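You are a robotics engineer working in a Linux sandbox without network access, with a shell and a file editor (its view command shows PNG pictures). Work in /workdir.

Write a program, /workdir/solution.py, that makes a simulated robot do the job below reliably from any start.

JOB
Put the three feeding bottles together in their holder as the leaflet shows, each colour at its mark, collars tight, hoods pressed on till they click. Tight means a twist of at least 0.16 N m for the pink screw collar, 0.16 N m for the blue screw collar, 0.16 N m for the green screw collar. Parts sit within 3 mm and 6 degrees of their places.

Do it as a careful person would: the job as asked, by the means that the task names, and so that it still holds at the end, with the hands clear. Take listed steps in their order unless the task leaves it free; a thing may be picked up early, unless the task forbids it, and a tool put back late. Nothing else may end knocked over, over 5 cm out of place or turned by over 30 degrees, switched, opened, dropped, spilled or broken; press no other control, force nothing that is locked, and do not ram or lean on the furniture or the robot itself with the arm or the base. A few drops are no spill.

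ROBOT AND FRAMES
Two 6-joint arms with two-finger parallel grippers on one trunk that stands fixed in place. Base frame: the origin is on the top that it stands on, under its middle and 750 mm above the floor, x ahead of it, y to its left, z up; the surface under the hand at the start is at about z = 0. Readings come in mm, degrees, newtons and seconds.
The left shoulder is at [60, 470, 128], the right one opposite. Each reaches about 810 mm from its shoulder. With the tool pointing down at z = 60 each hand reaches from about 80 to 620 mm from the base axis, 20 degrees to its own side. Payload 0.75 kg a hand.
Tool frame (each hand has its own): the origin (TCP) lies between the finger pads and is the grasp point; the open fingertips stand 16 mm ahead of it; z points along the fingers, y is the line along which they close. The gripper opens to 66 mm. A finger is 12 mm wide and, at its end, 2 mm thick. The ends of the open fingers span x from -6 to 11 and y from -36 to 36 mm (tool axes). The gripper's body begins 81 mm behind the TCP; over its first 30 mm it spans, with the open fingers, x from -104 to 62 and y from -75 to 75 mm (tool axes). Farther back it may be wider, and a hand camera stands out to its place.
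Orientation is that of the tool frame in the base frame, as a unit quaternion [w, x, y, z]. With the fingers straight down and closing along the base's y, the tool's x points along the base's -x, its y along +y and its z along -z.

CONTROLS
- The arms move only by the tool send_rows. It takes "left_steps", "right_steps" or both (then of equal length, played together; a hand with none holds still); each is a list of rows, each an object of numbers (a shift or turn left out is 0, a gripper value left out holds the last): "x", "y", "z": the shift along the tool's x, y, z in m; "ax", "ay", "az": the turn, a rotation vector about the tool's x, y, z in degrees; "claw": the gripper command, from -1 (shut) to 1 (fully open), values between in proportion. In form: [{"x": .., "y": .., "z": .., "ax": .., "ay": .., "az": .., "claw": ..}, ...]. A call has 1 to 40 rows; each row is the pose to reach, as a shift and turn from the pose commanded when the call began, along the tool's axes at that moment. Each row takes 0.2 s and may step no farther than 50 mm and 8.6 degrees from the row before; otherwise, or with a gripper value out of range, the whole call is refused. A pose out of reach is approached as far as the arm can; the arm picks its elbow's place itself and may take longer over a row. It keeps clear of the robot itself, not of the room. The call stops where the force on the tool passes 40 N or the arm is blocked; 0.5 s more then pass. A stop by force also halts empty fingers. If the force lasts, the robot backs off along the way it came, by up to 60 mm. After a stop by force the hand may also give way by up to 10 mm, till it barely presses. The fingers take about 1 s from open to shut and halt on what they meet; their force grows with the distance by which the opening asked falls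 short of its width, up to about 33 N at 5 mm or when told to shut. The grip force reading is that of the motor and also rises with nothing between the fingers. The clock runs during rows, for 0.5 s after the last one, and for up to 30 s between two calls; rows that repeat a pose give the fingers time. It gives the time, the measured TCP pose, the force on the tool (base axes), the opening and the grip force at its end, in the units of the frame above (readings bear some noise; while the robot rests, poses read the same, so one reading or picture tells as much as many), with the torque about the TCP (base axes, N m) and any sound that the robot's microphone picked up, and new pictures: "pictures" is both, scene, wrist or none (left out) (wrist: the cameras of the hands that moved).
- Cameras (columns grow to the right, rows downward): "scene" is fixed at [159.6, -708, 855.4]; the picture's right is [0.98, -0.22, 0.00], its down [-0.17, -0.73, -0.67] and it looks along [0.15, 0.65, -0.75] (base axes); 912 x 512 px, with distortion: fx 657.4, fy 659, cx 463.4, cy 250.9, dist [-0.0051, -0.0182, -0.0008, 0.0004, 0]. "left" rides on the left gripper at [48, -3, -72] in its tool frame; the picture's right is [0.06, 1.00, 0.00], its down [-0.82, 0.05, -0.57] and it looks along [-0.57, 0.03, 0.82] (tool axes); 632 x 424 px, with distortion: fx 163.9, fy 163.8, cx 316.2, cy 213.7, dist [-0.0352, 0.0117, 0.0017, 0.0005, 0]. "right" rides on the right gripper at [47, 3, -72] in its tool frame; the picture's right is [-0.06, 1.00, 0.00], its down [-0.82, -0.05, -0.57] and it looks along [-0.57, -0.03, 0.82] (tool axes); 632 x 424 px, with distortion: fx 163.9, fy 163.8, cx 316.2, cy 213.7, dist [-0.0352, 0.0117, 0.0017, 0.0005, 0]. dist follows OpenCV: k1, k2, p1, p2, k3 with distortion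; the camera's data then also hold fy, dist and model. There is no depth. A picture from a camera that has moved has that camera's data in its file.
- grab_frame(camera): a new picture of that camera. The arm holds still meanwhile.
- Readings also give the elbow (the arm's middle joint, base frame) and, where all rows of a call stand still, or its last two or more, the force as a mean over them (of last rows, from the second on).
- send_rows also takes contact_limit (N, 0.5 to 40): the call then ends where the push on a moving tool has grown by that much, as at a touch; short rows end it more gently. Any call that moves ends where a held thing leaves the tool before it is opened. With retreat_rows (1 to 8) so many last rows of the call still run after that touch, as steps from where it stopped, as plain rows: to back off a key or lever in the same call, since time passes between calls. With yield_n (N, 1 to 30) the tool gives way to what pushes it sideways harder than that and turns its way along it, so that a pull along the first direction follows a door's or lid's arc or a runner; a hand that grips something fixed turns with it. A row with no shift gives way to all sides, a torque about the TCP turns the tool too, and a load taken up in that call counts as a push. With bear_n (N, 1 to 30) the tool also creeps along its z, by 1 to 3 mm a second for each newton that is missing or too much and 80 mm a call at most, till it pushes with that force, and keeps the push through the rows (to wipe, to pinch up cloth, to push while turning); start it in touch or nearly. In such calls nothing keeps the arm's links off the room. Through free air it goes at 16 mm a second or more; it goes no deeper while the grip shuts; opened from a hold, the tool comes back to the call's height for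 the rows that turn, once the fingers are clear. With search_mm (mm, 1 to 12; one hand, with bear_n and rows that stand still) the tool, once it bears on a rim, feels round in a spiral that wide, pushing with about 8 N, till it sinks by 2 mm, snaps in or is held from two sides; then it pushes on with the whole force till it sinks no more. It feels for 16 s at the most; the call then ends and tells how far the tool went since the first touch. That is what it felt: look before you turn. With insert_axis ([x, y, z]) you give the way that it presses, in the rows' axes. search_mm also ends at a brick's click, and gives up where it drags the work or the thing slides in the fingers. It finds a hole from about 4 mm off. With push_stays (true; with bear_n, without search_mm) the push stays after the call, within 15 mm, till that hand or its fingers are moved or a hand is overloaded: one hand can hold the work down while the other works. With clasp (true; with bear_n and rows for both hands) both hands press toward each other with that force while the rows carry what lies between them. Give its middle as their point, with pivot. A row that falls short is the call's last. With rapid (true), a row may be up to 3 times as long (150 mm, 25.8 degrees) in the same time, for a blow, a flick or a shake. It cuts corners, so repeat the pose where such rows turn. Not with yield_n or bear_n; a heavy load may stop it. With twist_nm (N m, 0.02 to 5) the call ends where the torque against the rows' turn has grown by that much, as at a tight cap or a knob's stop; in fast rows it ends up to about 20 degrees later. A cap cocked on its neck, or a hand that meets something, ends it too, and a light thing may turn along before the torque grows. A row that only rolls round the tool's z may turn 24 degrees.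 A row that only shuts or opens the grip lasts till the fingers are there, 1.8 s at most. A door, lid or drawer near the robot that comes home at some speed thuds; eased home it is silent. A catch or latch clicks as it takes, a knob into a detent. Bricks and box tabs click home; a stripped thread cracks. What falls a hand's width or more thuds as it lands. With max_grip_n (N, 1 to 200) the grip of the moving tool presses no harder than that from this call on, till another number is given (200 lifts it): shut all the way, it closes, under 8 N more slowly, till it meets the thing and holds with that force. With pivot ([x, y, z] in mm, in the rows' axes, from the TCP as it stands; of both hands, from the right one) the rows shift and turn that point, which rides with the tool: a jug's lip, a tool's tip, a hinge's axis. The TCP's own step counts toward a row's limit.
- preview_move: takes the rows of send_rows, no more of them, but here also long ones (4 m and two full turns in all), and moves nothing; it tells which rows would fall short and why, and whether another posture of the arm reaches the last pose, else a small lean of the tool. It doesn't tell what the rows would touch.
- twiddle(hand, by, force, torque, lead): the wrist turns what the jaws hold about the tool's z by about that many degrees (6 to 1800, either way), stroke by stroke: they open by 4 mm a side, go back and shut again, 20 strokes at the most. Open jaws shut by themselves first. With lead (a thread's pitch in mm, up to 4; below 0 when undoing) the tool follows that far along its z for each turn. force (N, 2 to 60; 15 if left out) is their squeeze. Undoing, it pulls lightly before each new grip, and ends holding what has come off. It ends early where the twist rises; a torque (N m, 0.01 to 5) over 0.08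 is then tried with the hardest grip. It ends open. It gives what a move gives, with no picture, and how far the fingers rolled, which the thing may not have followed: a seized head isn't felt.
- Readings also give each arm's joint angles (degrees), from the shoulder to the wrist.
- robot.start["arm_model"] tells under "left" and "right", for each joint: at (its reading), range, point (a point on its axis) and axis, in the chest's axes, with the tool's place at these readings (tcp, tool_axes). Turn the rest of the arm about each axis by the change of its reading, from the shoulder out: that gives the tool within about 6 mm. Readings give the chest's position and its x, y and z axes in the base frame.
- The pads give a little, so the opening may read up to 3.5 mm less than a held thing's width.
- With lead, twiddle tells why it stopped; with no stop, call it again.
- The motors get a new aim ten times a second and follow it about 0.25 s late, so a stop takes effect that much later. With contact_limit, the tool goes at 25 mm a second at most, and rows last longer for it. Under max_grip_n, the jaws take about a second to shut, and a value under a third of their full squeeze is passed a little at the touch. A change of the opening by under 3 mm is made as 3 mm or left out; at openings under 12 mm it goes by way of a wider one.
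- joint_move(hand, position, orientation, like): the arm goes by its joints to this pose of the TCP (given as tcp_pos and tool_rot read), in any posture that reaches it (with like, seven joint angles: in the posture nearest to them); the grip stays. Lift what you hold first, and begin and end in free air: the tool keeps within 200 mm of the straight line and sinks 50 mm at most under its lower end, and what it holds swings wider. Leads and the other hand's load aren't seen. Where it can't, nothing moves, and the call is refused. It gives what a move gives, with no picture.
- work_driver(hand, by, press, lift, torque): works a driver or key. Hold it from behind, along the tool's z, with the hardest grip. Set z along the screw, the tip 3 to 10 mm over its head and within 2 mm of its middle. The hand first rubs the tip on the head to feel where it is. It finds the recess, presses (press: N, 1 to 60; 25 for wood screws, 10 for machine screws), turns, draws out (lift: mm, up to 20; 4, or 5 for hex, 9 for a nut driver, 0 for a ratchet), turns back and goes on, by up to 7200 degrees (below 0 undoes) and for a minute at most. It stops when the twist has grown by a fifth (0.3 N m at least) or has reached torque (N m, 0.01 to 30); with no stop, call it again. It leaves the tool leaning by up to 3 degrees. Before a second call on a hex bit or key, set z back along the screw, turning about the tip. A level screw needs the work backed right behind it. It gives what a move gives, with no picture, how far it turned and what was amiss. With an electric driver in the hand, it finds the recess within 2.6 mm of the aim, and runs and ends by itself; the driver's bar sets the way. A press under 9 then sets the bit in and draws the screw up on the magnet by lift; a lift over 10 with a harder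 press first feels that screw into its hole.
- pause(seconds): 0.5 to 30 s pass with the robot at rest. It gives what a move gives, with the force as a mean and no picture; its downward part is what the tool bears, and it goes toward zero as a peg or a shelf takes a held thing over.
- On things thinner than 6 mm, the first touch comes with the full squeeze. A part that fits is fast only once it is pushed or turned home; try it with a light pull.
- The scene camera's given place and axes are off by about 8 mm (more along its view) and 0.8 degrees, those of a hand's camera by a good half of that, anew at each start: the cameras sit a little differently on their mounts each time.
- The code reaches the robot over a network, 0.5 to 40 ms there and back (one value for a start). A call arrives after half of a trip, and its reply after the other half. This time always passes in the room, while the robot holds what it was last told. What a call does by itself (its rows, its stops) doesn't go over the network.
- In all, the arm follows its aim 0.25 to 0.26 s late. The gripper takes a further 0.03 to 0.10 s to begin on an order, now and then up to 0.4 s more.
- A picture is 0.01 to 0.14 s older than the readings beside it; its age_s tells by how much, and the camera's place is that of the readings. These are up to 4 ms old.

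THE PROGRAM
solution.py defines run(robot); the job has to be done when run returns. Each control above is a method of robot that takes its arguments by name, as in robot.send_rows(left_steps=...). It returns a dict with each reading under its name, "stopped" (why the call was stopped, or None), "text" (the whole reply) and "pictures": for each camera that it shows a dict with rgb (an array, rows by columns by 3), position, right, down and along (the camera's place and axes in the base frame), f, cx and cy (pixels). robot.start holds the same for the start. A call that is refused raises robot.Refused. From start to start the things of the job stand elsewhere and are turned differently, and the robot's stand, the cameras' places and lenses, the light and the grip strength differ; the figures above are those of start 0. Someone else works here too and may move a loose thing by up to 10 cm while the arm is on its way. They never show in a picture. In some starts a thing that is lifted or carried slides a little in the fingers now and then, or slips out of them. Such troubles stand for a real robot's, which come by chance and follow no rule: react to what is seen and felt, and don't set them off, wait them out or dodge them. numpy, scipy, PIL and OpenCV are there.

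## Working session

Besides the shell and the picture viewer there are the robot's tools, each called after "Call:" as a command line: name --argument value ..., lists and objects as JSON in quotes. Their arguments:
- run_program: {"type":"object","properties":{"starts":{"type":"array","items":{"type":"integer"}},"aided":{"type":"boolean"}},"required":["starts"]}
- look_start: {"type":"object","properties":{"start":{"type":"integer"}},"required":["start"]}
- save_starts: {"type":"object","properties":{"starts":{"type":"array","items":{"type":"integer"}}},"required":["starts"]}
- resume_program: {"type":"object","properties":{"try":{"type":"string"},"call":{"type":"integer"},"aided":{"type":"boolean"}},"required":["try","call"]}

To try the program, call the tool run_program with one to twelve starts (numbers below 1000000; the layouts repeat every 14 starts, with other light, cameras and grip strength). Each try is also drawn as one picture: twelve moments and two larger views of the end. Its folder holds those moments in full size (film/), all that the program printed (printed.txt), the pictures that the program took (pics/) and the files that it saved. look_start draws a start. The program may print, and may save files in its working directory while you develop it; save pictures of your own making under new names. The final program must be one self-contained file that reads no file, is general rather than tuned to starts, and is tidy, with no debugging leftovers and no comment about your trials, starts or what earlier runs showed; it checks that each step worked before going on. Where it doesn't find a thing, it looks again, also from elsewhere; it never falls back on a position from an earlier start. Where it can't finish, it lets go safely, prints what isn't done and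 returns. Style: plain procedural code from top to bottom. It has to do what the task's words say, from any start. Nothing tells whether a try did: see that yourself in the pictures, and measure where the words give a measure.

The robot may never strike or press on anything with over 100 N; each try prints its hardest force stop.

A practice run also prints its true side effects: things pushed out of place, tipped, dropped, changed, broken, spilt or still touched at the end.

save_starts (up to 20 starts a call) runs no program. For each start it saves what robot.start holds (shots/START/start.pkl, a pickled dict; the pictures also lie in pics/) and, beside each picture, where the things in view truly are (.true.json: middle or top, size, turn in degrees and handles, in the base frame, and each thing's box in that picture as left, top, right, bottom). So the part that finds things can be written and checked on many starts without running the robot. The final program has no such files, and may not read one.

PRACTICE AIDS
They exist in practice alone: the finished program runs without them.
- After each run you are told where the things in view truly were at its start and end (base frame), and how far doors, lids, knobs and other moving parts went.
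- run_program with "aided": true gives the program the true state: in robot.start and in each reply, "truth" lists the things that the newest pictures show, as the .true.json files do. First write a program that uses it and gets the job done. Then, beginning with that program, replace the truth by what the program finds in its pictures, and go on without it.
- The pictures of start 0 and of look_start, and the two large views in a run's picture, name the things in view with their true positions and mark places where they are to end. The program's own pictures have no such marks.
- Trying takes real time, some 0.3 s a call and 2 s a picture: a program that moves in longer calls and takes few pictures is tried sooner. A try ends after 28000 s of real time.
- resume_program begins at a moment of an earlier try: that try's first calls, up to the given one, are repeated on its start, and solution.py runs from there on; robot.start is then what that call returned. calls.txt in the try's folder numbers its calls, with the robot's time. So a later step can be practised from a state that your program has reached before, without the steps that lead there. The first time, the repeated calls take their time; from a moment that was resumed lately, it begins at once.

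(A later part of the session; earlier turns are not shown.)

```bash
cd /workdir && cat src/f_handle.py src/g_job.py
```

```text
# ---------------------------------------------------------------- keeping track of things

def carried(view):
    held = arms[view['hand']]['held']
    return [moved_by(view['tool'], held)] if held else []


def as_resting(part):
    """A loose part as it must be standing if it is all but upright on the table, and how sure that is."""
    level = MAT if part['place'][2] > MAT / 2 else 0.0
    if tilt_of(part) < 5 and abs(part['place'][2] - level) < 4:
        return dict(part, place=np.r_[middle_of(part)[:2], level], rot=np.eye(3)), doubt(4, 0.8, 0.7)
    return part, doubt(4, 2.5, 4)


def check_loose(view, focus=None):
    """Check the loose parts near the hand against a picture. Those that aren't there any more are struck off."""
    note_holes(view)
    gone = False
    for part in list(scene['loose']):
        if part is focus or length(middle_of(part) - view['camera'][0]) < 240:
            others = without(all_things(), part) + carried(view)
            expected, prior = as_resting(part)
            found = fit(expected, [view], prior, 8, others)
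            there = found['support'] > 0.4 and found['support'] + filling(found, [view], others) > 1.0
            if there and (part is focus or length(difference(part, found)[:3]) > 4):
                part.update(found)
            elif not there and (part is focus or found['seen'] > 0.7):
                scene.update(loose=without(scene['loose'], part), missed_at=part['place'])
                gone = True
    if gone:
        take_stock([view], SURE + 0.08)
    if focus and not any(part is focus for part in scene['loose']):
        raise Trouble('the %s is not where it was' % name_of(focus))


def check_holder(view):
    """Measure the holder anew; what stands in it goes along."""
    old, others = scene['holder'], fitted_parts() + scene['loose'] + carried(view)
    holder = fit(old, [view], doubt(4, 1, 0.3, 2), 8, others)
    if holder['support'] < 0.45:
        holder = find_holder(view, carried(view))
    if not holder:
        raise Trouble('the holder is not where it was')
    scene['holder'] = dict(holder, place=holder['place'] * [1, 1, 0], rot=swing(holder['rot'][:, 2], UP) @ holder['rot'])
    for colour, stack in scene['stacks'].items():
        for part in stack:
            part['place'] = pocket_of(colour) + part['place'][2] * UP


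def check_held(view):
    """Measure how the held part lies in the hand."""
    arm = arms[view['hand']]
    expected = moved_by(view['tool'], arm['held'])
    for reach in (8, 16):
        found = fit(expected, [view], doubt([4, 1], 4, [2, 8], 2, view['tool'][1]), reach)
        if found['support'] > 0.55:
            break
    if found['support'] < 0.4:
        arm['held']['tries'] = 0
        raise Trouble('the %s does not lie in the hand as it should' % name_of(found))
    arm['held'] = moved_by(invert(view['tool']), found)


def make_way_for(hand):
    other = HANDS[1 - HANDS.index(hand)]
    if length(tool_pose(other)[0] - parking(other)[0]) > 30:
        travel(other, *parking(other))


def search():
    """Look for the lacking parts: first round the place where one was last missed, then all over the table."""
    x, y = np.clip(scene['missed_at'][:2], *scene['area'])
    spots = [(x, y), (x, y + 110), (x, y - 110)] + sorted(itertools.product((190, 380), range(-300, 600, 170)), key=lambda s: abs(s[1] - y))
    for spot in spots:
        hand, views = 'left' if spot[1] > 0 else 'right', []
        make_way_for(hand)
        for heading in (90, -30, -150):
            poses = [looking_at(hand, np.r_[spot, 10], heading * side_of(hand), lean, 225) for lean in (0, 20, -20)]
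            for pose in [pose for pose in poses if joints_for(hand, *raised(pose, 15)) is not None][:1]:
                travel(hand, *pose, FULL_OPENING)
                views.append(look(hand))
                check_loose(views[-1])
        take_stock(views)
        if not any(map(lacking, SORTS)):
            return
    raise Trouble('%s not to be found' % ', '.join(name_of({'kind': kind, 'colour': colour}) for kind, colour in SORTS if lacking((kind, colour))))


# ---------------------------------------------------------------- picking up and putting down

def name_of(part):
    return ' '.join(filter(None, (part['colour'], part['kind'])))


def aligned(pose, held, target):
    """The tool pose nearest to the given one at which the held part lies on the target."""
    rot = swing(pose[1] @ held['rot'][:, 2], target['rot'][:, 2]) @ pose[1]
    return target['place'] - rot @ held['place'], rot


def close_in(hand, pose, way, distance):
    """Come to a pose from that far back along a direction, lined up first and gently at the end."""
    for back in (distance, 9):
        stage = pose[0] + way * back, pose[1]
        if back < distance and not ease_to(hand, *stage):
            return False
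        settle(hand, *stage, within=1.5 if back == distance else 0.8)
    return ease_to(hand, *pose)


def take(grasp, part):
    """Pick a loose part up."""
    hand, held = grasp['hand'], grasp['held']
    make_way_for(hand)
    travel(hand, *backed_off(grasp['pose']), grasp['opening'])
    check_loose(look(hand), part)
    pose = aligned(grasp['pose'], held, as_resting(part)[0] if tilt_of(part) < 3 else part)
    if length(pose[0] - grasp['pose'][0]) > 8 or hardship(hand, pose, grasp['opening'], obstacles(part), HOVER) > grasp['hardship'] + 5:
        raise Trouble('things have moved round the %s' % name_of(part))
    if not close_in(hand, pose, -pose[1][:, 2], HOVER - 10):
        raise Trouble('the way to the %s is blocked' % name_of(part))
    settle(hand, *pose, within=1.2, tries=2)
    width = grip(hand, 0, held['squeeze'])
    if not 0.65 * held['width'] < width < held['width'] + 3:
        grip(hand, grasp['opening'])
        raise Trouble('the fingers have missed the %s' % name_of(part))
    arms[hand]['held'], scene['loose'] = held, without(scene['loose'], part)
    move(hand, *raised(pose, HOVER), 12)
    check_held(look(hand))


def hover_beside(hand, pose, spot):
    """Bring the held part to the height of a pose, and so far aside that the camera sees a spot below past it."""
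    eye, way = pose[0] + pose[1] @ arms[hand]['mount'][0], pose[1] @ [-0.1, 0, 1]
    aside = spot - eye - way * (spot[2] - eye[2]) / way[2]
    aside *= min(1, 90 / length(aside))
    travel(hand, *within_reach(hand, (pose[0] + aside * (joints_for(hand, pose[0] + aside, pose[1]) is not None), pose[1])))
    return look(hand)


def let_go(hand):
    """Open the fingers and draw them back. Gives the part as it was left."""
    pose, held = tool_pose(hand), arms[hand]['held']
    arms[hand]['held'] = None
    grip(hand, min(held['width'] + FINGER_ROOM, FULL_OPENING))
    move(hand, *backed_off(pose), 14)
    return moved_by(pose, held)


def put_aside(hand):
    """Put the held part down on a free spot from where the left hand can take it."""
    make_way_for(hand)
    target = plan_resting_place(hand)
    release = plan_release(hand, target, HOVER)
    view = hover_beside(hand, raised(release['pose'], HOVER - 10), middle_of(target))
    check_held(view)
    check_loose(view)
    if gaps(part_points(target), obstacles()).min() < 5:
        raise Trouble('the spot for the %s is taken' % name_of(target))
    pose = aligned(release['pose'], arms[hand]['held'], target)
    if not close_in(hand, raised(pose, -1), UP, 35) and tool_pose(hand)[0][2] > pose[0][2] + 10:
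        raise Trouble('the spot for the %s is blocked' % name_of(target))
    part = dict(let_go(hand), moves=target.get('moves', 0) + 1)
    scene['loose'].append(part)
    check_loose(look(hand), part)


# ---------------------------------------------------------------- assembling

# The kinds in the leaflet's order, with the height of each one's foot when it is set on and when it is home.
SEATS = {'bottle': (11.0, 11.0), 'tube': (63.0, 63.0), 'teat': (125.0, 125.0), 'collar': (115.5, 111.0), 'hood': (132.0, 130.0)}
KINDS = list(SEATS)
TIGHT = 0.16


def top_of(colour):
    return max([POCKET_TOP] + [part['place'][2] + HEIGHTS[part['kind']] for part in scene['stacks'][colour]])


def seated(kind, colour, home=False):
    """A part as it sits on the bottle of that colour. Below 'sunk' it is hidden in what holds it."""
    sunk = {'bottle': POCKET_TOP + 4, 'tube': SEATS['bottle'][1] + HEIGHTS['bottle'] - 1}.get(kind, 0)
    return dict(upright(kind, pocket_of(colour) + SEATS[kind][home] * UP), colour=None if kind in ('tube', 'teat') else colour, sunk=sunk,
                fast=home or kind not in ('collar', 'hood'))


def measure_seated(part, views, prior, reach=8):
    """Fit a part in the holder to the views; the parts under it hide nothing of it."""
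    others = [other for other in fitted_parts() + scene['loose'] if length((other['place'] - part['place'])[:2]) > 15]
    return fit(part, views, prior, reach, others + carried(views[0]))


def check_seat(part):
    """Look from two sides at a part that was just left in the holder. Gives its pose as seen, and whether it is in place."""
    views = [look('left')]
    place, rot = tool_pose('left')
    yaw = yaw_of(rot) + np.sign(read_joints('left', reading)[5]) * 110
    travel('left', *within_reach('left', (np.r_[part['place'][:2], max(place[2], part['place'][2] + HEIGHTS[part['kind']] + 45)], downward(yaw))))
    views.append(look('left'))
    for reach in (8, 16):
        found = measure_seated(part, views, doubt(4, 5, 6), reach)
        if found['support'] > 0.55:
            break
    top = found['place'] + found['rot'][:, 2] * HEIGHTS[part['kind']] * 0.8 - part['place'] - HEIGHTS[part['kind']] * 0.8 * UP
    return found, found['support'] > 0.45 and length(top[:2]) < 3.2 and abs(top[2]) < 2.8 and tilt_of(found) < 5.5


def set_on(colour):
    """Set the part in the left hand on its place, and see that it sits there."""
    kind, stack = arms['left']['held']['kind'], scene['stacks'][colour]
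    arms['left']['held']['tries'] -= 1
    rise = top_of(colour) - SEATS[kind][0] + 12
    release = plan_release('left', seated(kind, colour), rise)
    if not release:
        raise Trouble('there is no way to the place of the %s' % kind)
    make_way_for('left')
    view = hover_beside('left', raised(release['pose'], rise + 12), pocket_of(colour) + top_of(colour) * UP)
    check_held(view)
    check_holder(view)
    target = seated(kind, colour)
    if stack:
        under = measure_seated(stack[-1], [view], doubt(1.5, 0.7, 0.5), 4)
        if under['support'] > 0.45:
            target['place'][:2] = middle_of(under)[:2]
    pose = aligned(release['pose'], arms['left']['held'], target)
    close_in('left', raised(pose, -1.5), UP, rise)
    if tool_pose('left')[0][2] > pose[0][2] + 6:
        move('left', *raised(pose, rise), 12)
        raise Trouble('the %s does not go onto its place' % kind)
    let_go('left')
    found, in_place = check_seat(seated(kind, colour))
    if in_place:
        stack.append(seated(kind, colour))
        return
    scene['missed_at'] = found['place']
    if found['support'] > 0.45:
        scene['loose'].append(dict(found, moves=2))
    raise Trouble('the %s does not sit in its place' % kind)


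def pointing_down(hand, place, roll):
    """The pose straight down at a place with the wrist's last joint at this reading."""
    return place, downward(solve_joints(hand, place, DOWN)[5] - arms[hand]['offsets'][5] - roll)


def roll_rows(degrees, step):
    count = int(np.ceil(abs(degrees) / step))
    return [{'az': degrees * (k + 1) / count} for k in range(count)]


def twist_reading():
    return reading['left_moment'][2]


def tighten(colour):
    """Screw a collar down and twist it tight. The push keeps the bottle from turning in its pocket."""
    collar = scene['stacks'][colour][-1]
    foot, free = collar['place'][2], []
    grasp_height = GRIPS['collar'][0] + 16
    for stroke in range(7):
        pose = pointing_down('left', pocket_of(colour) + (foot + grasp_height) * UP, -160)
        if stroke == 0:
            travel('left', *backed_off(pose), FULL_OPENING)
            view = look('left')
            check_holder(view)
            pose = pointing_down('left', pocket_of(colour) + (foot + grasp_height) * UP, -160)
            if not close_in('left', pose, UP, HOVER - 10):
                raise Trouble('the way to the %s collar is blocked' % colour)
        else:
            send('left', roll_rows(-160 - read_joints('left', reading)[5], 23))
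            free.append(twist_reading())
        settle('left', *pose)
        if abs(grip('left', 0) - GRIPS['collar'][1]) > 4:
            raise Trouble('the fingers have missed the %s collar' % colour)
        twists = []
        if stroke < 2:
            send('left', roll_rows(315, 20), bear_n=10)
            foot = max(SEATS['collar'][1], foot - 2.6)
        else:
            for _ in range(5):
                send('left', roll_rows(24, 4), bear_n=18, push_stays=True)
                twists.append(twist_reading())
                P('twist', stroke, twists[-1], tool_pose('left')[0], reading['left_force'], reading['left_gripper_force'])
        P('stroke', stroke, twist_reading(), free, tool_pose('left')[0] - pose[0], reading['left_force'], reading['stopped'])
        grip('left', FULL_OPENING)
        if twists:
            break
    move('left', *backed_off(tool_pose('left')), 14)
    found, in_place = check_seat(seated('collar', colour, True))
    scene['stacks'][colour][-1] = seated('collar', colour, True)


def press_on(colour):
    """Press a hood down with the fingertips till it clicks."""
    hood = scene['stacks'][colour][-1]
    pose = tool_pose('left')
    rot = downward(yaw_of(pose[1]))
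    pose = hood['place'] + (HEIGHTS['hood'] + 16) * UP - rot @ [PAD[0], 0, 0], rot
    travel('left', *raised(pose, 15), 14)
    settle('left', *raised(pose, 15))
    settle('left', *raised(pose, 4))
    for push in (12, 20, 30):
        result = send('left', [{}] * 10, bear_n=push, push_stays=True)
        P('press', push, tool_pose('left')[0] - pose[0], reading['left_force'], result['text'][-300:], [k for k in result if 'sound' in k])
    move('left', *raised(pose, 30), 14, opening=FULL_OPENING)
    found, in_place = check_seat(seated('hood', colour, True))
    scene['stacks'][colour][-1] = seated('hood', colour, True)


# ---------------------------------------------------------------- the job

def fetch(kind, colours):
    """Take up the handiest part of a kind for the left hand to fit, or else one that has to be laid ready for it."""
    parts = [part for part in scene['loose'] if part['kind'] == kind and part['colour'] in colours + [None]]
    grasps = [(plan_grasp('left', part, True), part) for part in parts]
    grasps = [(grasp, part) for grasp, part in grasps if grasp and grasp['hardship'] < 2 + 5 * part['moves']]
    grasps = grasps or [(plan_grasp(hand, part, False), part) for part in parts for hand in HANDS]
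    grasps = [(grasp, part) for grasp, part in grasps if grasp]
    if not grasps:
        raise Trouble('no %s can be taken' % kind)
    take(*min(grasps, key=lambda pair: pair[0]['total']))


def work_left():
    """The first kind of part that some bottles still lack, and their colours."""
    for k, kind in enumerate(KINDS):
        colours = [colour for colour, stack in scene['stacks'].items() if len(stack) <= k or not stack[k]['fast']]
        if colours:
            return kind, colours
    return None


def take_next_step():
    kind, colours = work_left()
    holding = [hand for hand in HANDS if arms[hand]['held']]
    unfastened = [colour for colour in colours if len(scene['stacks'][colour]) > KINDS.index(kind)]
    if holding and arms[holding[0]]['held']['tries'] > 0:
        set_on(arms['left']['held']['colour'] or colours[0])
    elif holding:
        put_aside(holding[0])
    elif unfastened:
        (tighten if kind == 'collar' else press_on)(unfastened[0])
    elif any(map(lacking, SORTS)):
        search()
    else:
        fetch(kind, colours)


def recover():
    """After trouble, take note of a part that was lost and lift the hands clear."""
    for hand, arm in arms.items():
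        robot_state = robot.pause(seconds=0.5)
        reading.update(robot_state)
        pose = tool_pose(hand)
        if arm['held'] and reading[hand + '_grip_width'] < 0.6 * arm['held']['width']:
            arm['held'], scene['missed_at'] = None, pose[0]
        if pose[0][2] < 200:
            try:
                move(hand, *within_reach(hand, raised(pose, 40)), 14)
            except Trouble:
                pass


def run(the_robot):
    set_up(the_robot)
    survey()
    troubles = 0
    while work_left() and troubles < 12:
        try:
            take_next_step()
        except Trouble as trouble:
            print(trouble)
            troubles += 1
            recover()
    for hand in HANDS:
        travel(hand, *parking(hand))
```

```bash
cd /workdir && sed -n 285,372p src/b_vision.py; cat rec.py lag.py data.py; cat solution.py
```

```text
    pixels = project(view, points)
    keep = ((points - eye) @ view['camera'][1][:, 2] > 12) & ~hidden(points, eye, others) & (points[:, 2] > thing.get('sunk', -99))
    keep &= sample(view['mask'], pixels) == 0
    seen = keep[~inner].mean() if (~inner).any() else 0.0
    if reach > 4 or length(local) > 330:
        keep &= ~inner
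    if keep.sum() < 8:
        return None
    points, normals, tints, inner, pixels = (array[keep] for array in (points, normals, tints, inner, pixels))
    slopes = np.stack([project(view, points + 0.01 * step) - pixels for step in np.eye(3)], -1) * 100
    tangent = np.einsum('nij,nj->ni', slopes, np.cross(normals, eye - points))
    across = unit(np.c_[tangent[:, 1], -tangent[:, 0]])
    across *= np.sign(np.einsum('ni,nij,nj->n', across, slopes, normals))[:, None]

    steps = np.arange(-reach - 3, reach + 3.01, 0.5)
    spots = pixels[:, None] + steps[None, :, None] * across[:, None]
    colours = sample(view['image'], spots)
    contrast = np.linalg.norm(np.roll(colours, 2, 1) - np.roll(colours, -2, 1), axis=2)
    match = np.zeros(contrast.shape)
    for tint in set(tints):
        match[tints == tint] = matching(colours[tints == tint], tint)
    strength = contrast / (contrast + 0.08 * (0.3 + colours.max(2)))
    scores = ramp(strength, 0.25, 0.75) * np.roll(match, 4, 1) * np.where(inner[:, None], 0.3, 1 - 0.7 * np.roll(match, -4, 1))
    scores *= (contrast >= np.roll(contrast, 1, 1)) & (contrast > np.roll(contrast, -1, 1)) & (np.abs(steps) <= reach)
    scores *= sample(view['mask'], spots) == 0
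    best, row = np.clip(np.argsort(-scores, axis=1)[:, :3], 1, len(steps) - 2), np.arange(len(pixels))[:, None]
    before, peak, after = (contrast[row, best + k] for k in (-1, 0, 1))
    offsets = steps[best] + np.clip(0.25 * (before - after) / np.minimum(before - 2 * peak + after, -1e-6), -0.25, 0.25)
    pull = np.einsum('ni,nij->nj', across, slopes)
    return {'pixels': pixels, 'offsets': offsets, 'scores': scores[row, best], 'inner': inner, 'seen': seen,
            'jacobian': np.c_[pull, np.radians(np.cross(points - middle_of(thing), pull))]}


def weigh_edges(edges, step, spread):
    """Information and gradient that the edges give on a step (mm, degrees) of the thing, and its support."""
    jacobian = edges['jacobian']
    misses = edges['offsets'] - (jacobian @ step)[:, None]
    weights = edges['scores'] * np.exp(-0.5 * (misses / spread) ** 2)
    weights /= weights.sum(1, keepdims=True) + 0.12
    weight = weights.sum(1)
    miss = (weights * misses).sum(1) / np.maximum(weight, 1e-9)
    outer = ~edges['inner']
    support = weight[outer].mean() if outer.any() else 0.0
    weight = np.where(outer, weight, 0.5 * weight) * min(1.0, 30 / len(weight)) / (0.5 * spread) ** 2
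    # Blur makes a whole outline look a little wider or narrower: leave that out.
    jacobian = np.c_[jacobian, outer]
    information, gradient = jacobian.T @ (jacobian * weight[:, None]), jacobian.T @ (weight * miss)
    share = information[:6, 6] / (information[6, 6] + 1 / 0.25 ** 2)
    return information[:6, :6] - np.outer(share, information[6, :6]), gradient[:6] - share * gradient[6], support


def shifted(thing, step):
    rotation, middle = turn(step[3:]), middle_of(thing)
    return dict(thing, place=middle + step[:3] + rotation @ (thing['place'] - middle), rot=rotation @ thing['rot'])


def difference(thing, other):
    """The step that takes one pose of a thing to another."""
    if thing['kind'] in PROFILES:
        return np.r_[middle_of(other) - middle_of(thing), turn_vector(swing(thing['rot'][:, 2], other['rot'][:, 2]))]
    return np.r_[other['place'] - thing['place'], turn_vector(other['rot'] @ thing['rot'].T)]


def doubt(across, up, tilt, spin=1.0, frame=np.eye(3)):
    """Prior information on a pose, from its standard deviations (mm, degrees) along a frame's axes."""
    both = np.kron(np.eye(2), frame)
    return both @ np.diag(1.0 / np.hstack([np.ones(2) * across, up, np.ones(2) * tilt, spin]) ** 2) @ both.T


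def fit(thing, views, prior, reach=8, others=(), expected=None):
    """Move a thing until its outline lies on the views' edges. The result tells its support (0 to 1)."""
    expected = expected or thing
    stages = [(r, (r / 2, r / 3, r / 4)) for r in (16, 8) if r <= reach] + [(4, (2, 1.4, 1)), (2.5, (0.9, 0.8, 0.8))]
    for radius, spreads in stages:
        found = [edges for edges in (find_edges(view, thing, radius, others) for view in views) if edges]
        if not found:
            return dict(thing, support=0.0, seen=0.0, information=np.zeros((6, 6)))
        step, home = np.zeros(6), difference(thing, expected)
        for spread in spreads:
            terms = [weigh_edges(edges, step, spread) for edges in found]
            information = sum(term[0] for term in terms)
            step += np.linalg.solve(information + prior, sum(term[1] for term in terms) + prior @ (home - step))
        thing = shifted(thing, step)
    seen = np.array([edges['seen'] for edges in found]) + 1e-6
    return dict(thing, support=float(np.average([term[2] for term in terms], weights=seen)), seen=float(seen.max()),
                information=information)
"""Development only: records all robot calls."""
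import pickle, time, sys, traceback
class Rec:
    def __init__(s,robot):
        s.r=robot;s.start=robot.start;s.Refused=robot.Refused;s.log=[];s.truth=robot.start.get('truth');s.note(robot.start,'start',{})
    def note(s,r,kind,kw):
        d={k:v for k,v in r.items() if k not in('pictures',)}
        d['pics']={c:{k:v for k,v in p.items() if k!='rgb'} for c,p in (r.get('pictures') or {}).items()}
        d['kind']=kind;d['n']=len(s.log);d['args']=kw;s.log.append(d)
        if r.get('truth'): s.truth=r['truth']
    def __getattr__(s,name):
        f=getattr(s.r,name)
        def call(**kw):
            r=f(**kw);s.note(r,name,kw);return r
        return call
    def save(s): pickle.dump(s.log,open('log.pkl','wb'))
exec(open('/workdir/off.py').read())
def track(run,hand,upto=10**9):
    log=pickle.load(open(glob.glob('runs/%s*'%run)[0]+'/log.pkl','rb'))
    r=Fake();r.start=dict(log[0]);r.start['pictures']=log[0]['pics'];set_up(r)
    p,R=read_pose(hand,log[0]);q=read_joints(hand,log[0]);cmd=chain(hand,q+lead(q,np.zeros(6)))[:2];cmd=(cmd[0],DOWN)
    out=[];qprev=q;qc_prev=solve_joints(hand,*cmd);seg=0
    for e in log[1:upto]:
        rows=e['args'].get(hand+'_steps')
        if not rows: continue
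        qs=[qc_prev]
        for row in rows:
            c=compose(cmd,(np.array([row.get(k,0) for k in 'xyz'])*1000,turn([row.get(k,0) for k in('ax','ay','az')])));qs.append(solve_joints(hand,*c))
        cmd=c;q=read_joints(hand,e)
        if e['stopped'] or any(x is None for x in qs): break
        out.append(dict(n=e['n'],q=q,qc=qs[-1],dq=q-qprev,dc=qs[-1]-qc_prev,last=qs[-1]-qs[-2],qs=np.array(qs),slow='contact_limit' in e['args'],rows=len(rows),F=e[hand+'_force'],t=e['time']))
        qprev=q;qc_prev=qs[-1]
    return out
if __name__=='__main__':
    np.set_printoptions(precision=2,suppress=True,linewidth=200,formatter={'float':lambda x:'%6.2f'%x})
    for o in track(sys.argv[1],sys.argv[2])[int(sys.argv[3]):int(sys.argv[4])]:
        print('%3d %2d%s'%(o['n'],o['rows'],'s' if o['slow'] else ' '),'q',o['q'][1:3].round(),'dc',o['dc'][:5],'dq',o['dq'][:5],'lag',(o['qc']-o['q'])[:5])
import pickle, glob, json, cv2, numpy as np, re
def load(run):
    d=glob.glob(f'/workdir/runs/{run}*')[0]
    log=pickle.load(open(d+'/log.pkl','rb'))
    files={c:sorted(glob.glob(d+f'/pics/*_{c}.png'),key=lambda f:int(f.split('/')[-1].split('_')[0])) for c in('left','right','scene')}
    idx={c:0 for c in files}; out=[]; state=None
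    for e in log:
        if 'left_tcp_pos' in e: state=e
        for c,p in e['pics'].items():
            f=files[c][idx[c]]; idx[c]+=1
            p=dict(p); p['file']=f; p['name']=c; p['state']=state; p['truth']=e.get('truth'); p['no']=int(f.split('/')[-1].split('_')[0])
            p['rgb']=cv2.imread(f)[:,:,::-1].copy()
            out.append(p)
    return log,out
exec(open('/workdir/dev.py').read())
def run(r):
    set_up(Rec(r));h='left'
    def Q(): return read_joints(h,reading)
    def hold(n,tag):
        q0=Q();out=[]
        for k in range(n):
            send(h,[{}]);out.append(Q()-q0)
        print(tag,' '.join(str(np.round(o[:5]*100).astype(int)) for o in out))
    swing_to('right',*parking('right'))
    for place in ([260,250,160.],[260,60,160.],[230,-20,110.]):
        swing_to(h,np.array(place)+[0,0,40],downward(-60));hold(3,'swing')
        for rep in range(2):
            send(h,[{'z':.01*(i+1)} for i in range(4)]);hold(3,'down')
            send(h,[{'z':-.01*(i+1)} for i in range(4)]);hold(3,'up')
        send(h,[{'z':.005*(i+1)} for i in range(4)],contact_limit=9);hold(3,'slow')
        for d in (1,)*8+(-1,)*16+(1,)*14:
            send(h,[{'z':.001*d}]*2)
        for d in (1,)*6+(-1,)*8+(1,)*6:
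            send(h,[{'y':.0007*d}]*2)
    robot.save()
```

```bash
cd /workdir && ls runs; ls runs/013_start6 | head -30; head -150 runs/013_start6/trace.txt
```

```text
002_start6
003_start6
004_start6
005_start6
006_start6
007_start6
008_start6
009_start6
010_start6
011_start6
012_start11
012_start2
012_start4
013_start3
013_start4
013_start6
014_start3
014_start4
calls.txt
film
film.png
log.pkl
pics
printed.txt
solution.py
state_106.pkl
state_1060.pkl
state_1155.pkl
state_122.pkl
state_134.pkl
state_148.pkl
state_162.pkl
state_179.pkl
state_190.pkl
state_210.pkl
state_305.pkl
state_39.pkl
state_399.pkl
state_494.pkl
state_54.pkl
state_589.pkl
state_67.pkl
state_683.pkl
state_777.pkl
state_81.pkl
state_872.pkl
state_96.pkl
state_966.pkl
[39 78s]    found green hood [401.3 -50.1  29. ] t1.0 s0.86/1.00 0.90 TRUE [398, -53, 29] t0 y-98
[39 78s]    found pink hood [ 392.3 -124.4   28.8] t0.1 s0.85/1.00 0.89 TRUE [388, -128, 29] t0 y-98
[39 78s]    found blue hood [ 382.9 -198.6   29. ] t1.5 s0.88/1.00 0.89 TRUE [378, -202, 29] t0 y-98
[39 78s]    found blue bottle [369.4 371.5  64.1] t0.3 s0.80/1.00 0.87 TRUE [370, 370, 64] t0 y-90
[39 78s]    found tube [212.4 443.7  46.1] t0.4 s0.79/1.00 0.83 TRUE [213, 444, 45] t0 y-15
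[39 78s]    found pink collar [ 294.3 -187.6   21.9] t1.1 s0.79/1.00 0.81 TRUE [289, -190, 21] t0 y-98
[39 78s]    found green collar [ 303.5 -113.7   21.7] t0.8 s0.81/1.00 0.81 TRUE [299, -116, 21] t0 y-98
[39 78s]    found tube [277.8 459.2  45.8] t0.8 s0.76/1.00 0.80 TRUE [279, 459, 45] t0 y-75
[39 78s]    found teat [ 193.4 -160.9   27.3] t1.0 s0.79/1.00 0.80 TRUE [188, -162, 28] t0 y-109
[39 78s]    found teat [ 221.5 -103.4   26.8] t0.4 s0.83/1.00 0.79 TRUE [217, -105, 28] t0 y-98
[39 78s]    found blue collar [312.8 -39.4  21.5] t1.0 s0.79/1.00 0.77 TRUE [309, -41, 21] t0 y-98
[39 78s]    found pink bottle [369.  446.3  62.5] t0.3 s0.71/1.00 0.77 TRUE [370, 445, 64] t0 y-90
[39 78s]    found green bottle [369.7 535.5  64.7] t0.4 s0.70/1.00 0.76 TRUE [372, 535, 64] t0 y128
[39 78s]    found tube [179.7 537.9  38.7] t0.4 s0.80/1.00 0.75 TRUE [181, 539, 37] t0 y-58
[39 78s]    found teat [246.  -12.2  27.9] t0.4 s0.73/1.00 0.74 TRUE [242, -13, 28] t0 y48
[39 78s] left [-1.  -0.1  0.2  1.9 -0.1 -0.8] [-4.9  1.5  3.   0.1  0.4 -0. ]
[39 78s] right [-0.5  0.  -0.2  1.8 -1.   0.2] [-3.8  0.7 -3.3 -0.4  0.   0. ]
[39 78s] TAKE left blue bottle [369.6 371.4  64. ] t0.2 s0.81/1.00 a0 h0.3 tries2 TRUE [370, 370, 64] t0 y-90
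[42 114s]    look [ 0.8 -0.9  0.3  0.  -0.1 -0. ] blue bottle [370.4 370.5  64.3] t0.2 s0.83/1.00
[45 118s]    ease 1 True [-1.8  0.6  2.1] [1.3, -0.7, 3.0] 
[49 122s]    settle 4 [ 0.2 -0.3  0.5] [0.  0.  0.2]
[50 123s]    ease 1 True [0.2 0.6 3.2] [1.1, 0.0, 3.0] 
[52 125s]    grip 38.7 18.6
[54 126s]    held [ 0.3 -0.5 -2.7  0.7  0.5  0. ] s0.83/0.83
[54 126s] SET blue
[58 132s]    held [ 0.2 -0.3 -0.1  0.2  0.2 -0. ] s0.77/0.83
[58 132s]    holder [-0.4 -0.4  0.1 -0.  -0.   0.1] s0.89/0.62
[61 135s]    ease 1 True [-0.1  0.3  0.8] [-0.2, 0.3, 2.9] 
[62 136s]    ease 1 True [-0.2 -0.4  2.7] [-0.4, 1.5, 8.8] 
[67 147s]    seated blue bottle 2 [ 0.3 -0.2  2.   0.1  0.6  0. ] s0.83/0.75 TRUE [274, 166, 67] t0 y-165
[67 147s] TAKE left pink bottle [369.3 446.2  62.3] t0.3 s0.80/1.00 a0 h0.3 tries2 TRUE [370, 445, 64] t0 y-90
[69 150s]    look [-0.1  0.   1.9  0.1  0.1 -0. ] pink bottle [369.2 446.2  64.2] t0.4 s0.79/1.00
[72 153s]    ease 1 True [-1.8 -1.2  1.2] [1.2, 0.2, 1.6] 
[76 157s]    settle 4 [-1.4  0.7  1.2] [ 0.1  0.5 -0. ]
[77 158s]    ease 1 True [2.3 0.6 1.8] [1.1, -0.3, 2.4] 
[79 160s]    grip 38.1 18.5
[81 162s]    held [-0.9  0.  -2.3  0.1 -0.3  0. ] s0.84/0.84
[81 162s] SET pink
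[85 166s]    held [ 0.5 -0.  -0.1 -0.2  0.3 -0. ] s0.75/0.84
[85 166s]    holder [ 0.8  0.7  0.   0.   0.  -0.1] s0.88/0.40
[87 168s]    ease 1 True [-0.5 -1.1  0.6] [-0.4, -0.2, 2.0] 
[90 170s]    settle 3 [-0.   0.3  0.3] [ 0.2  0.3 -0. ]
[91 172s]    ease 1 True [0.2 0.6 3.1] [0.2, -1.1, 7.2] 
[96 182s]    seated pink bottle 2 [ 0.4 -1.   1.6 -0.6  0.1  0. ] s0.84/0.75 TRUE [276, 249, 67] t0 y-129
[96 182s] TAKE left green bottle [369.8 535.4  64.7] t0.4 s0.79/1.00 a0 h0.2 tries2 TRUE [372, 535, 64] t0 y128
[98 188s]    look [ 1.  -0.  -0.   0.2  0.2 -0. ] green bottle [370.9 535.3  64.6] t0.3 s0.84/1.00
[101 192s]    ease 1 True [-1.8 -0.7  1.6] [0.1, -0.5, 2.4] 
[103 193s]    ease 1 True [-0.  -0.3 -0.1] [0.9, -0.4, 2.6] 
[104 195s]    grip 38.7 16.3
[106 197s]    held [ 0.2 -0.2 -2.3  0.2  0.6  0. ] s0.80/0.82
[106 197s] SET green
[110 202s]    held [ 0.2 -0.4 -0.1  0.5  0.2 -0. ] s0.72/0.83
[110 202s]    holder [-0.8 -0.7  0.  -0.   0.   0.1] s0.88/0.37
[113 206s]    ease 1 True [-1.   1.7  5.3] [1.0, -0.6, 1.3] 
[116 208s]    settle 3 [-0.4  0.2 -0.3] [ 0.1  0.1 -0.1]
[117 209s]    ease 1 True [ 0.2 -1.8  3.5] [-0.6, 0.9, 7.0] 
[122 215s]    seated green bottle 2 [ 2.  -0.7  1.1 -0.8 -0.7  0. ] s0.80/0.76 TRUE [274, 84, 67] t0 y69
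[122 215s] TAKE left tube [277.9 459.1  45.8] t0.8 s0.76/1.00 a0 h0.4 tries2 TRUE [279, 459, 45] t0 y-75
[125 222s]    look [ 0.7 -0.7 -0.9  0.1 -0.7 -0. ] tube [278.6 458.4  44.8] t0.1 s0.82/1.00
[127 225s]    ease 1 True [-0.7 -0.8  0.5] [0.4, -0.2, 3.1] 
[130 228s]    ease 1 True [-0.5  0.9  1. ] [0.8, 1.0, 2.6] 
[132 230s]    grip 14.7 13.5
[134 232s]    held [ 0.6  0.3 -0.9 -0.4  1.2  0. ] s0.87/0.65
[134 232s] SET pink
[137 235s]    held [-0.   0.1 -0.5 -0.1 -0.6  0. ] s0.86/0.62
[137 235s]    holder [ 0.8  0.2  0.   0.  -0.   0.1] s0.84/0.32
[137 235s]    seated pink bottle 1 [ 1.  -0.1  0.1  0.2 -0.   0. ] s0.79/0.91 
[140 240s]    ease 1 True [-1.3  2.2  3.6] [-0.3, 0.0, 1.1] 
[143 242s]    ease 1 True [ 0.5 -0.7  2.4] [0.2, -1.1, 2.8] 
[148 253s]    seated tube 2 [1.3 0.2 1.9 0.8 0.7 0. ] s0.79/1.00 TRUE [276, 248, 100] t0 y-118
[148 253s] TAKE left tube [212.5 443.6  46. ] t0.4 s0.79/1.00 a0 h0.4 tries2 TRUE [213, 444, 45] t0 y-15
[151 258s]    look [ 0.8  0.5 -1.1 -0.3 -0.   0. ] tube [213.2 444.1  44.9] t0.1 s0.78/1.00
[154 262s]    ease 1 True [0.9 0.8 0.4] [0.6, 0.6, 2.0] 
[157 264s]    settle 3 [-0.2 -0.4  0.9] [-0.2 -0.2  0. ]
[158 266s]    ease 1 True [ 1.  -0.8  1.5] [0.7, -0.2, 3.0] 
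[160 268s]    grip 14.7 13.3
[162 269s]    held [-0.3  0.1 -1.   0.  -0.2  0. ] s0.85/0.62
[162 269s] SET blue
[166 273s]    held [ 0.2 -0.2 -0.6  0.1  0.1  0. ] s0.88/0.62
[166 273s]    holder [-0.1 -0.   0.   0.   0.  -0. ] s0.86/0.57
[166 273s]    seated blue bottle 1 [ 0.2 -0.5  0.4  0.   0.2  0. ] s0.84/1.00 
[169 278s]    ease 1 True [-2.3  0.5  5.5] [0.2, -0.1, 2.1] 
[173 281s]    settle 4 [ 0.8 -1.1 -1.9] [-0.  -0.3  0.5]
[174 282s]    ease 1 True [-1.  -0.   2.1] [2.6, -3.1, 7.7] 
[179 289s]    seated tube 2 [-1.2 -0.6  2.7 -0.3 -0.   0. ] s0.83/1.00 TRUE [273, 166, 100] t0 y-44
[179 289s] TAKE left tube [179.9 537.9  38.7] t0.4 s0.80/1.00 a12 h0.8 tries2 TRUE [181, 539, 37] t0 y-58
[182 296s]    look [ 0.8  0.4 -1.6 -0.3  0.   0. ] tube [180.7 538.3  37.1] t0.2 s0.70/1.00
[184 299s]    ease 1 True [-0.9 -0.2  0.4] [0.9, -0.4, 3.4] 
[187 302s]    ease 1 True [ 1.  -0.3  0.8] [0.8, -0.6, 2.3] 
[188 304s]    grip 14.7 13.8
[190 305s]    held [ 0.7 -0.2 -0.1  0.3  1.3  0.1] s0.88/0.60
[190 305s] SET green
[194 313s]    held [-0.2 -0.3 -0.2  0.6 -0.6  0.1] s0.84/0.62
[194 313s]    holder [-0.7 -0.3  0.   0.  -0.  -0. ] s0.89/0.49
[194 313s]    seated green bottle 1 [ 0.7 -0.3  0.5  0.   0.2  0. ] s0.84/0.88 
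[198 316s]    settle 4 [ 1.3  0.  -0.3] [0.1 0.1 0.2]
[199 320s]    ease 1 True [-1.4  2.3  0.3] [0.2, -0.7, 2.7] 
[203 323s]    settle 4 [ 0.1 -1.   0.1] [-0.1 -0.2 -0.1]
[204 324s]    ease 1 True [0.3 0.1 2.6] [0.1, -0.3, 1.9] 
[207 326s] TROUBLE the left hand cannot reach [275.  85.  41.]
[210 329s] SEARCH [('tube', None)] [280.   0.   0.]
[303 558s] TROUBLE tube not to be found
[305 560s] SEARCH [('tube', None)] [280.   0.   0.]
[397 786s] TROUBLE tube not to be found
[399 789s] SEARCH [('tube', None)] [280.   0.   0.]
[492 1018s] TROUBLE tube not to be found
[494 1021s] SEARCH [('tube', None)] [280.   0.   0.]
[587 1248s] TROUBLE tube not to be found
[589 1250s] SEARCH [('tube', None)] [280.   0.   0.]
[681 1475s] TROUBLE tube not to be found
[683 1478s] SEARCH [('tube', None)] [280.   0.   0.]
[775 1704s] TROUBLE tube not to be found
[777 1706s] SEARCH [('tube', None)] [280.   0.   0.]
[870 1934s] TROUBLE tube not to be found
[872 1936s] SEARCH [('tube', None)] [280.   0.   0.]
[964 2162s] TROUBLE tube not to be found
[966 2164s] SEARCH [('tube', None)] [280.   0.   0.]
[1058 2391s] TROUBLE tube not to be found
[1060 2394s] SEARCH [('tube', None)] [280.   0.   0.]
[1153 2622s] TROUBLE tube not to be found
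[1155 2624s] SEARCH [('tube', None)] [280.   0.   0.]
[1247 2851s] TROUBLE tube not to be found
```

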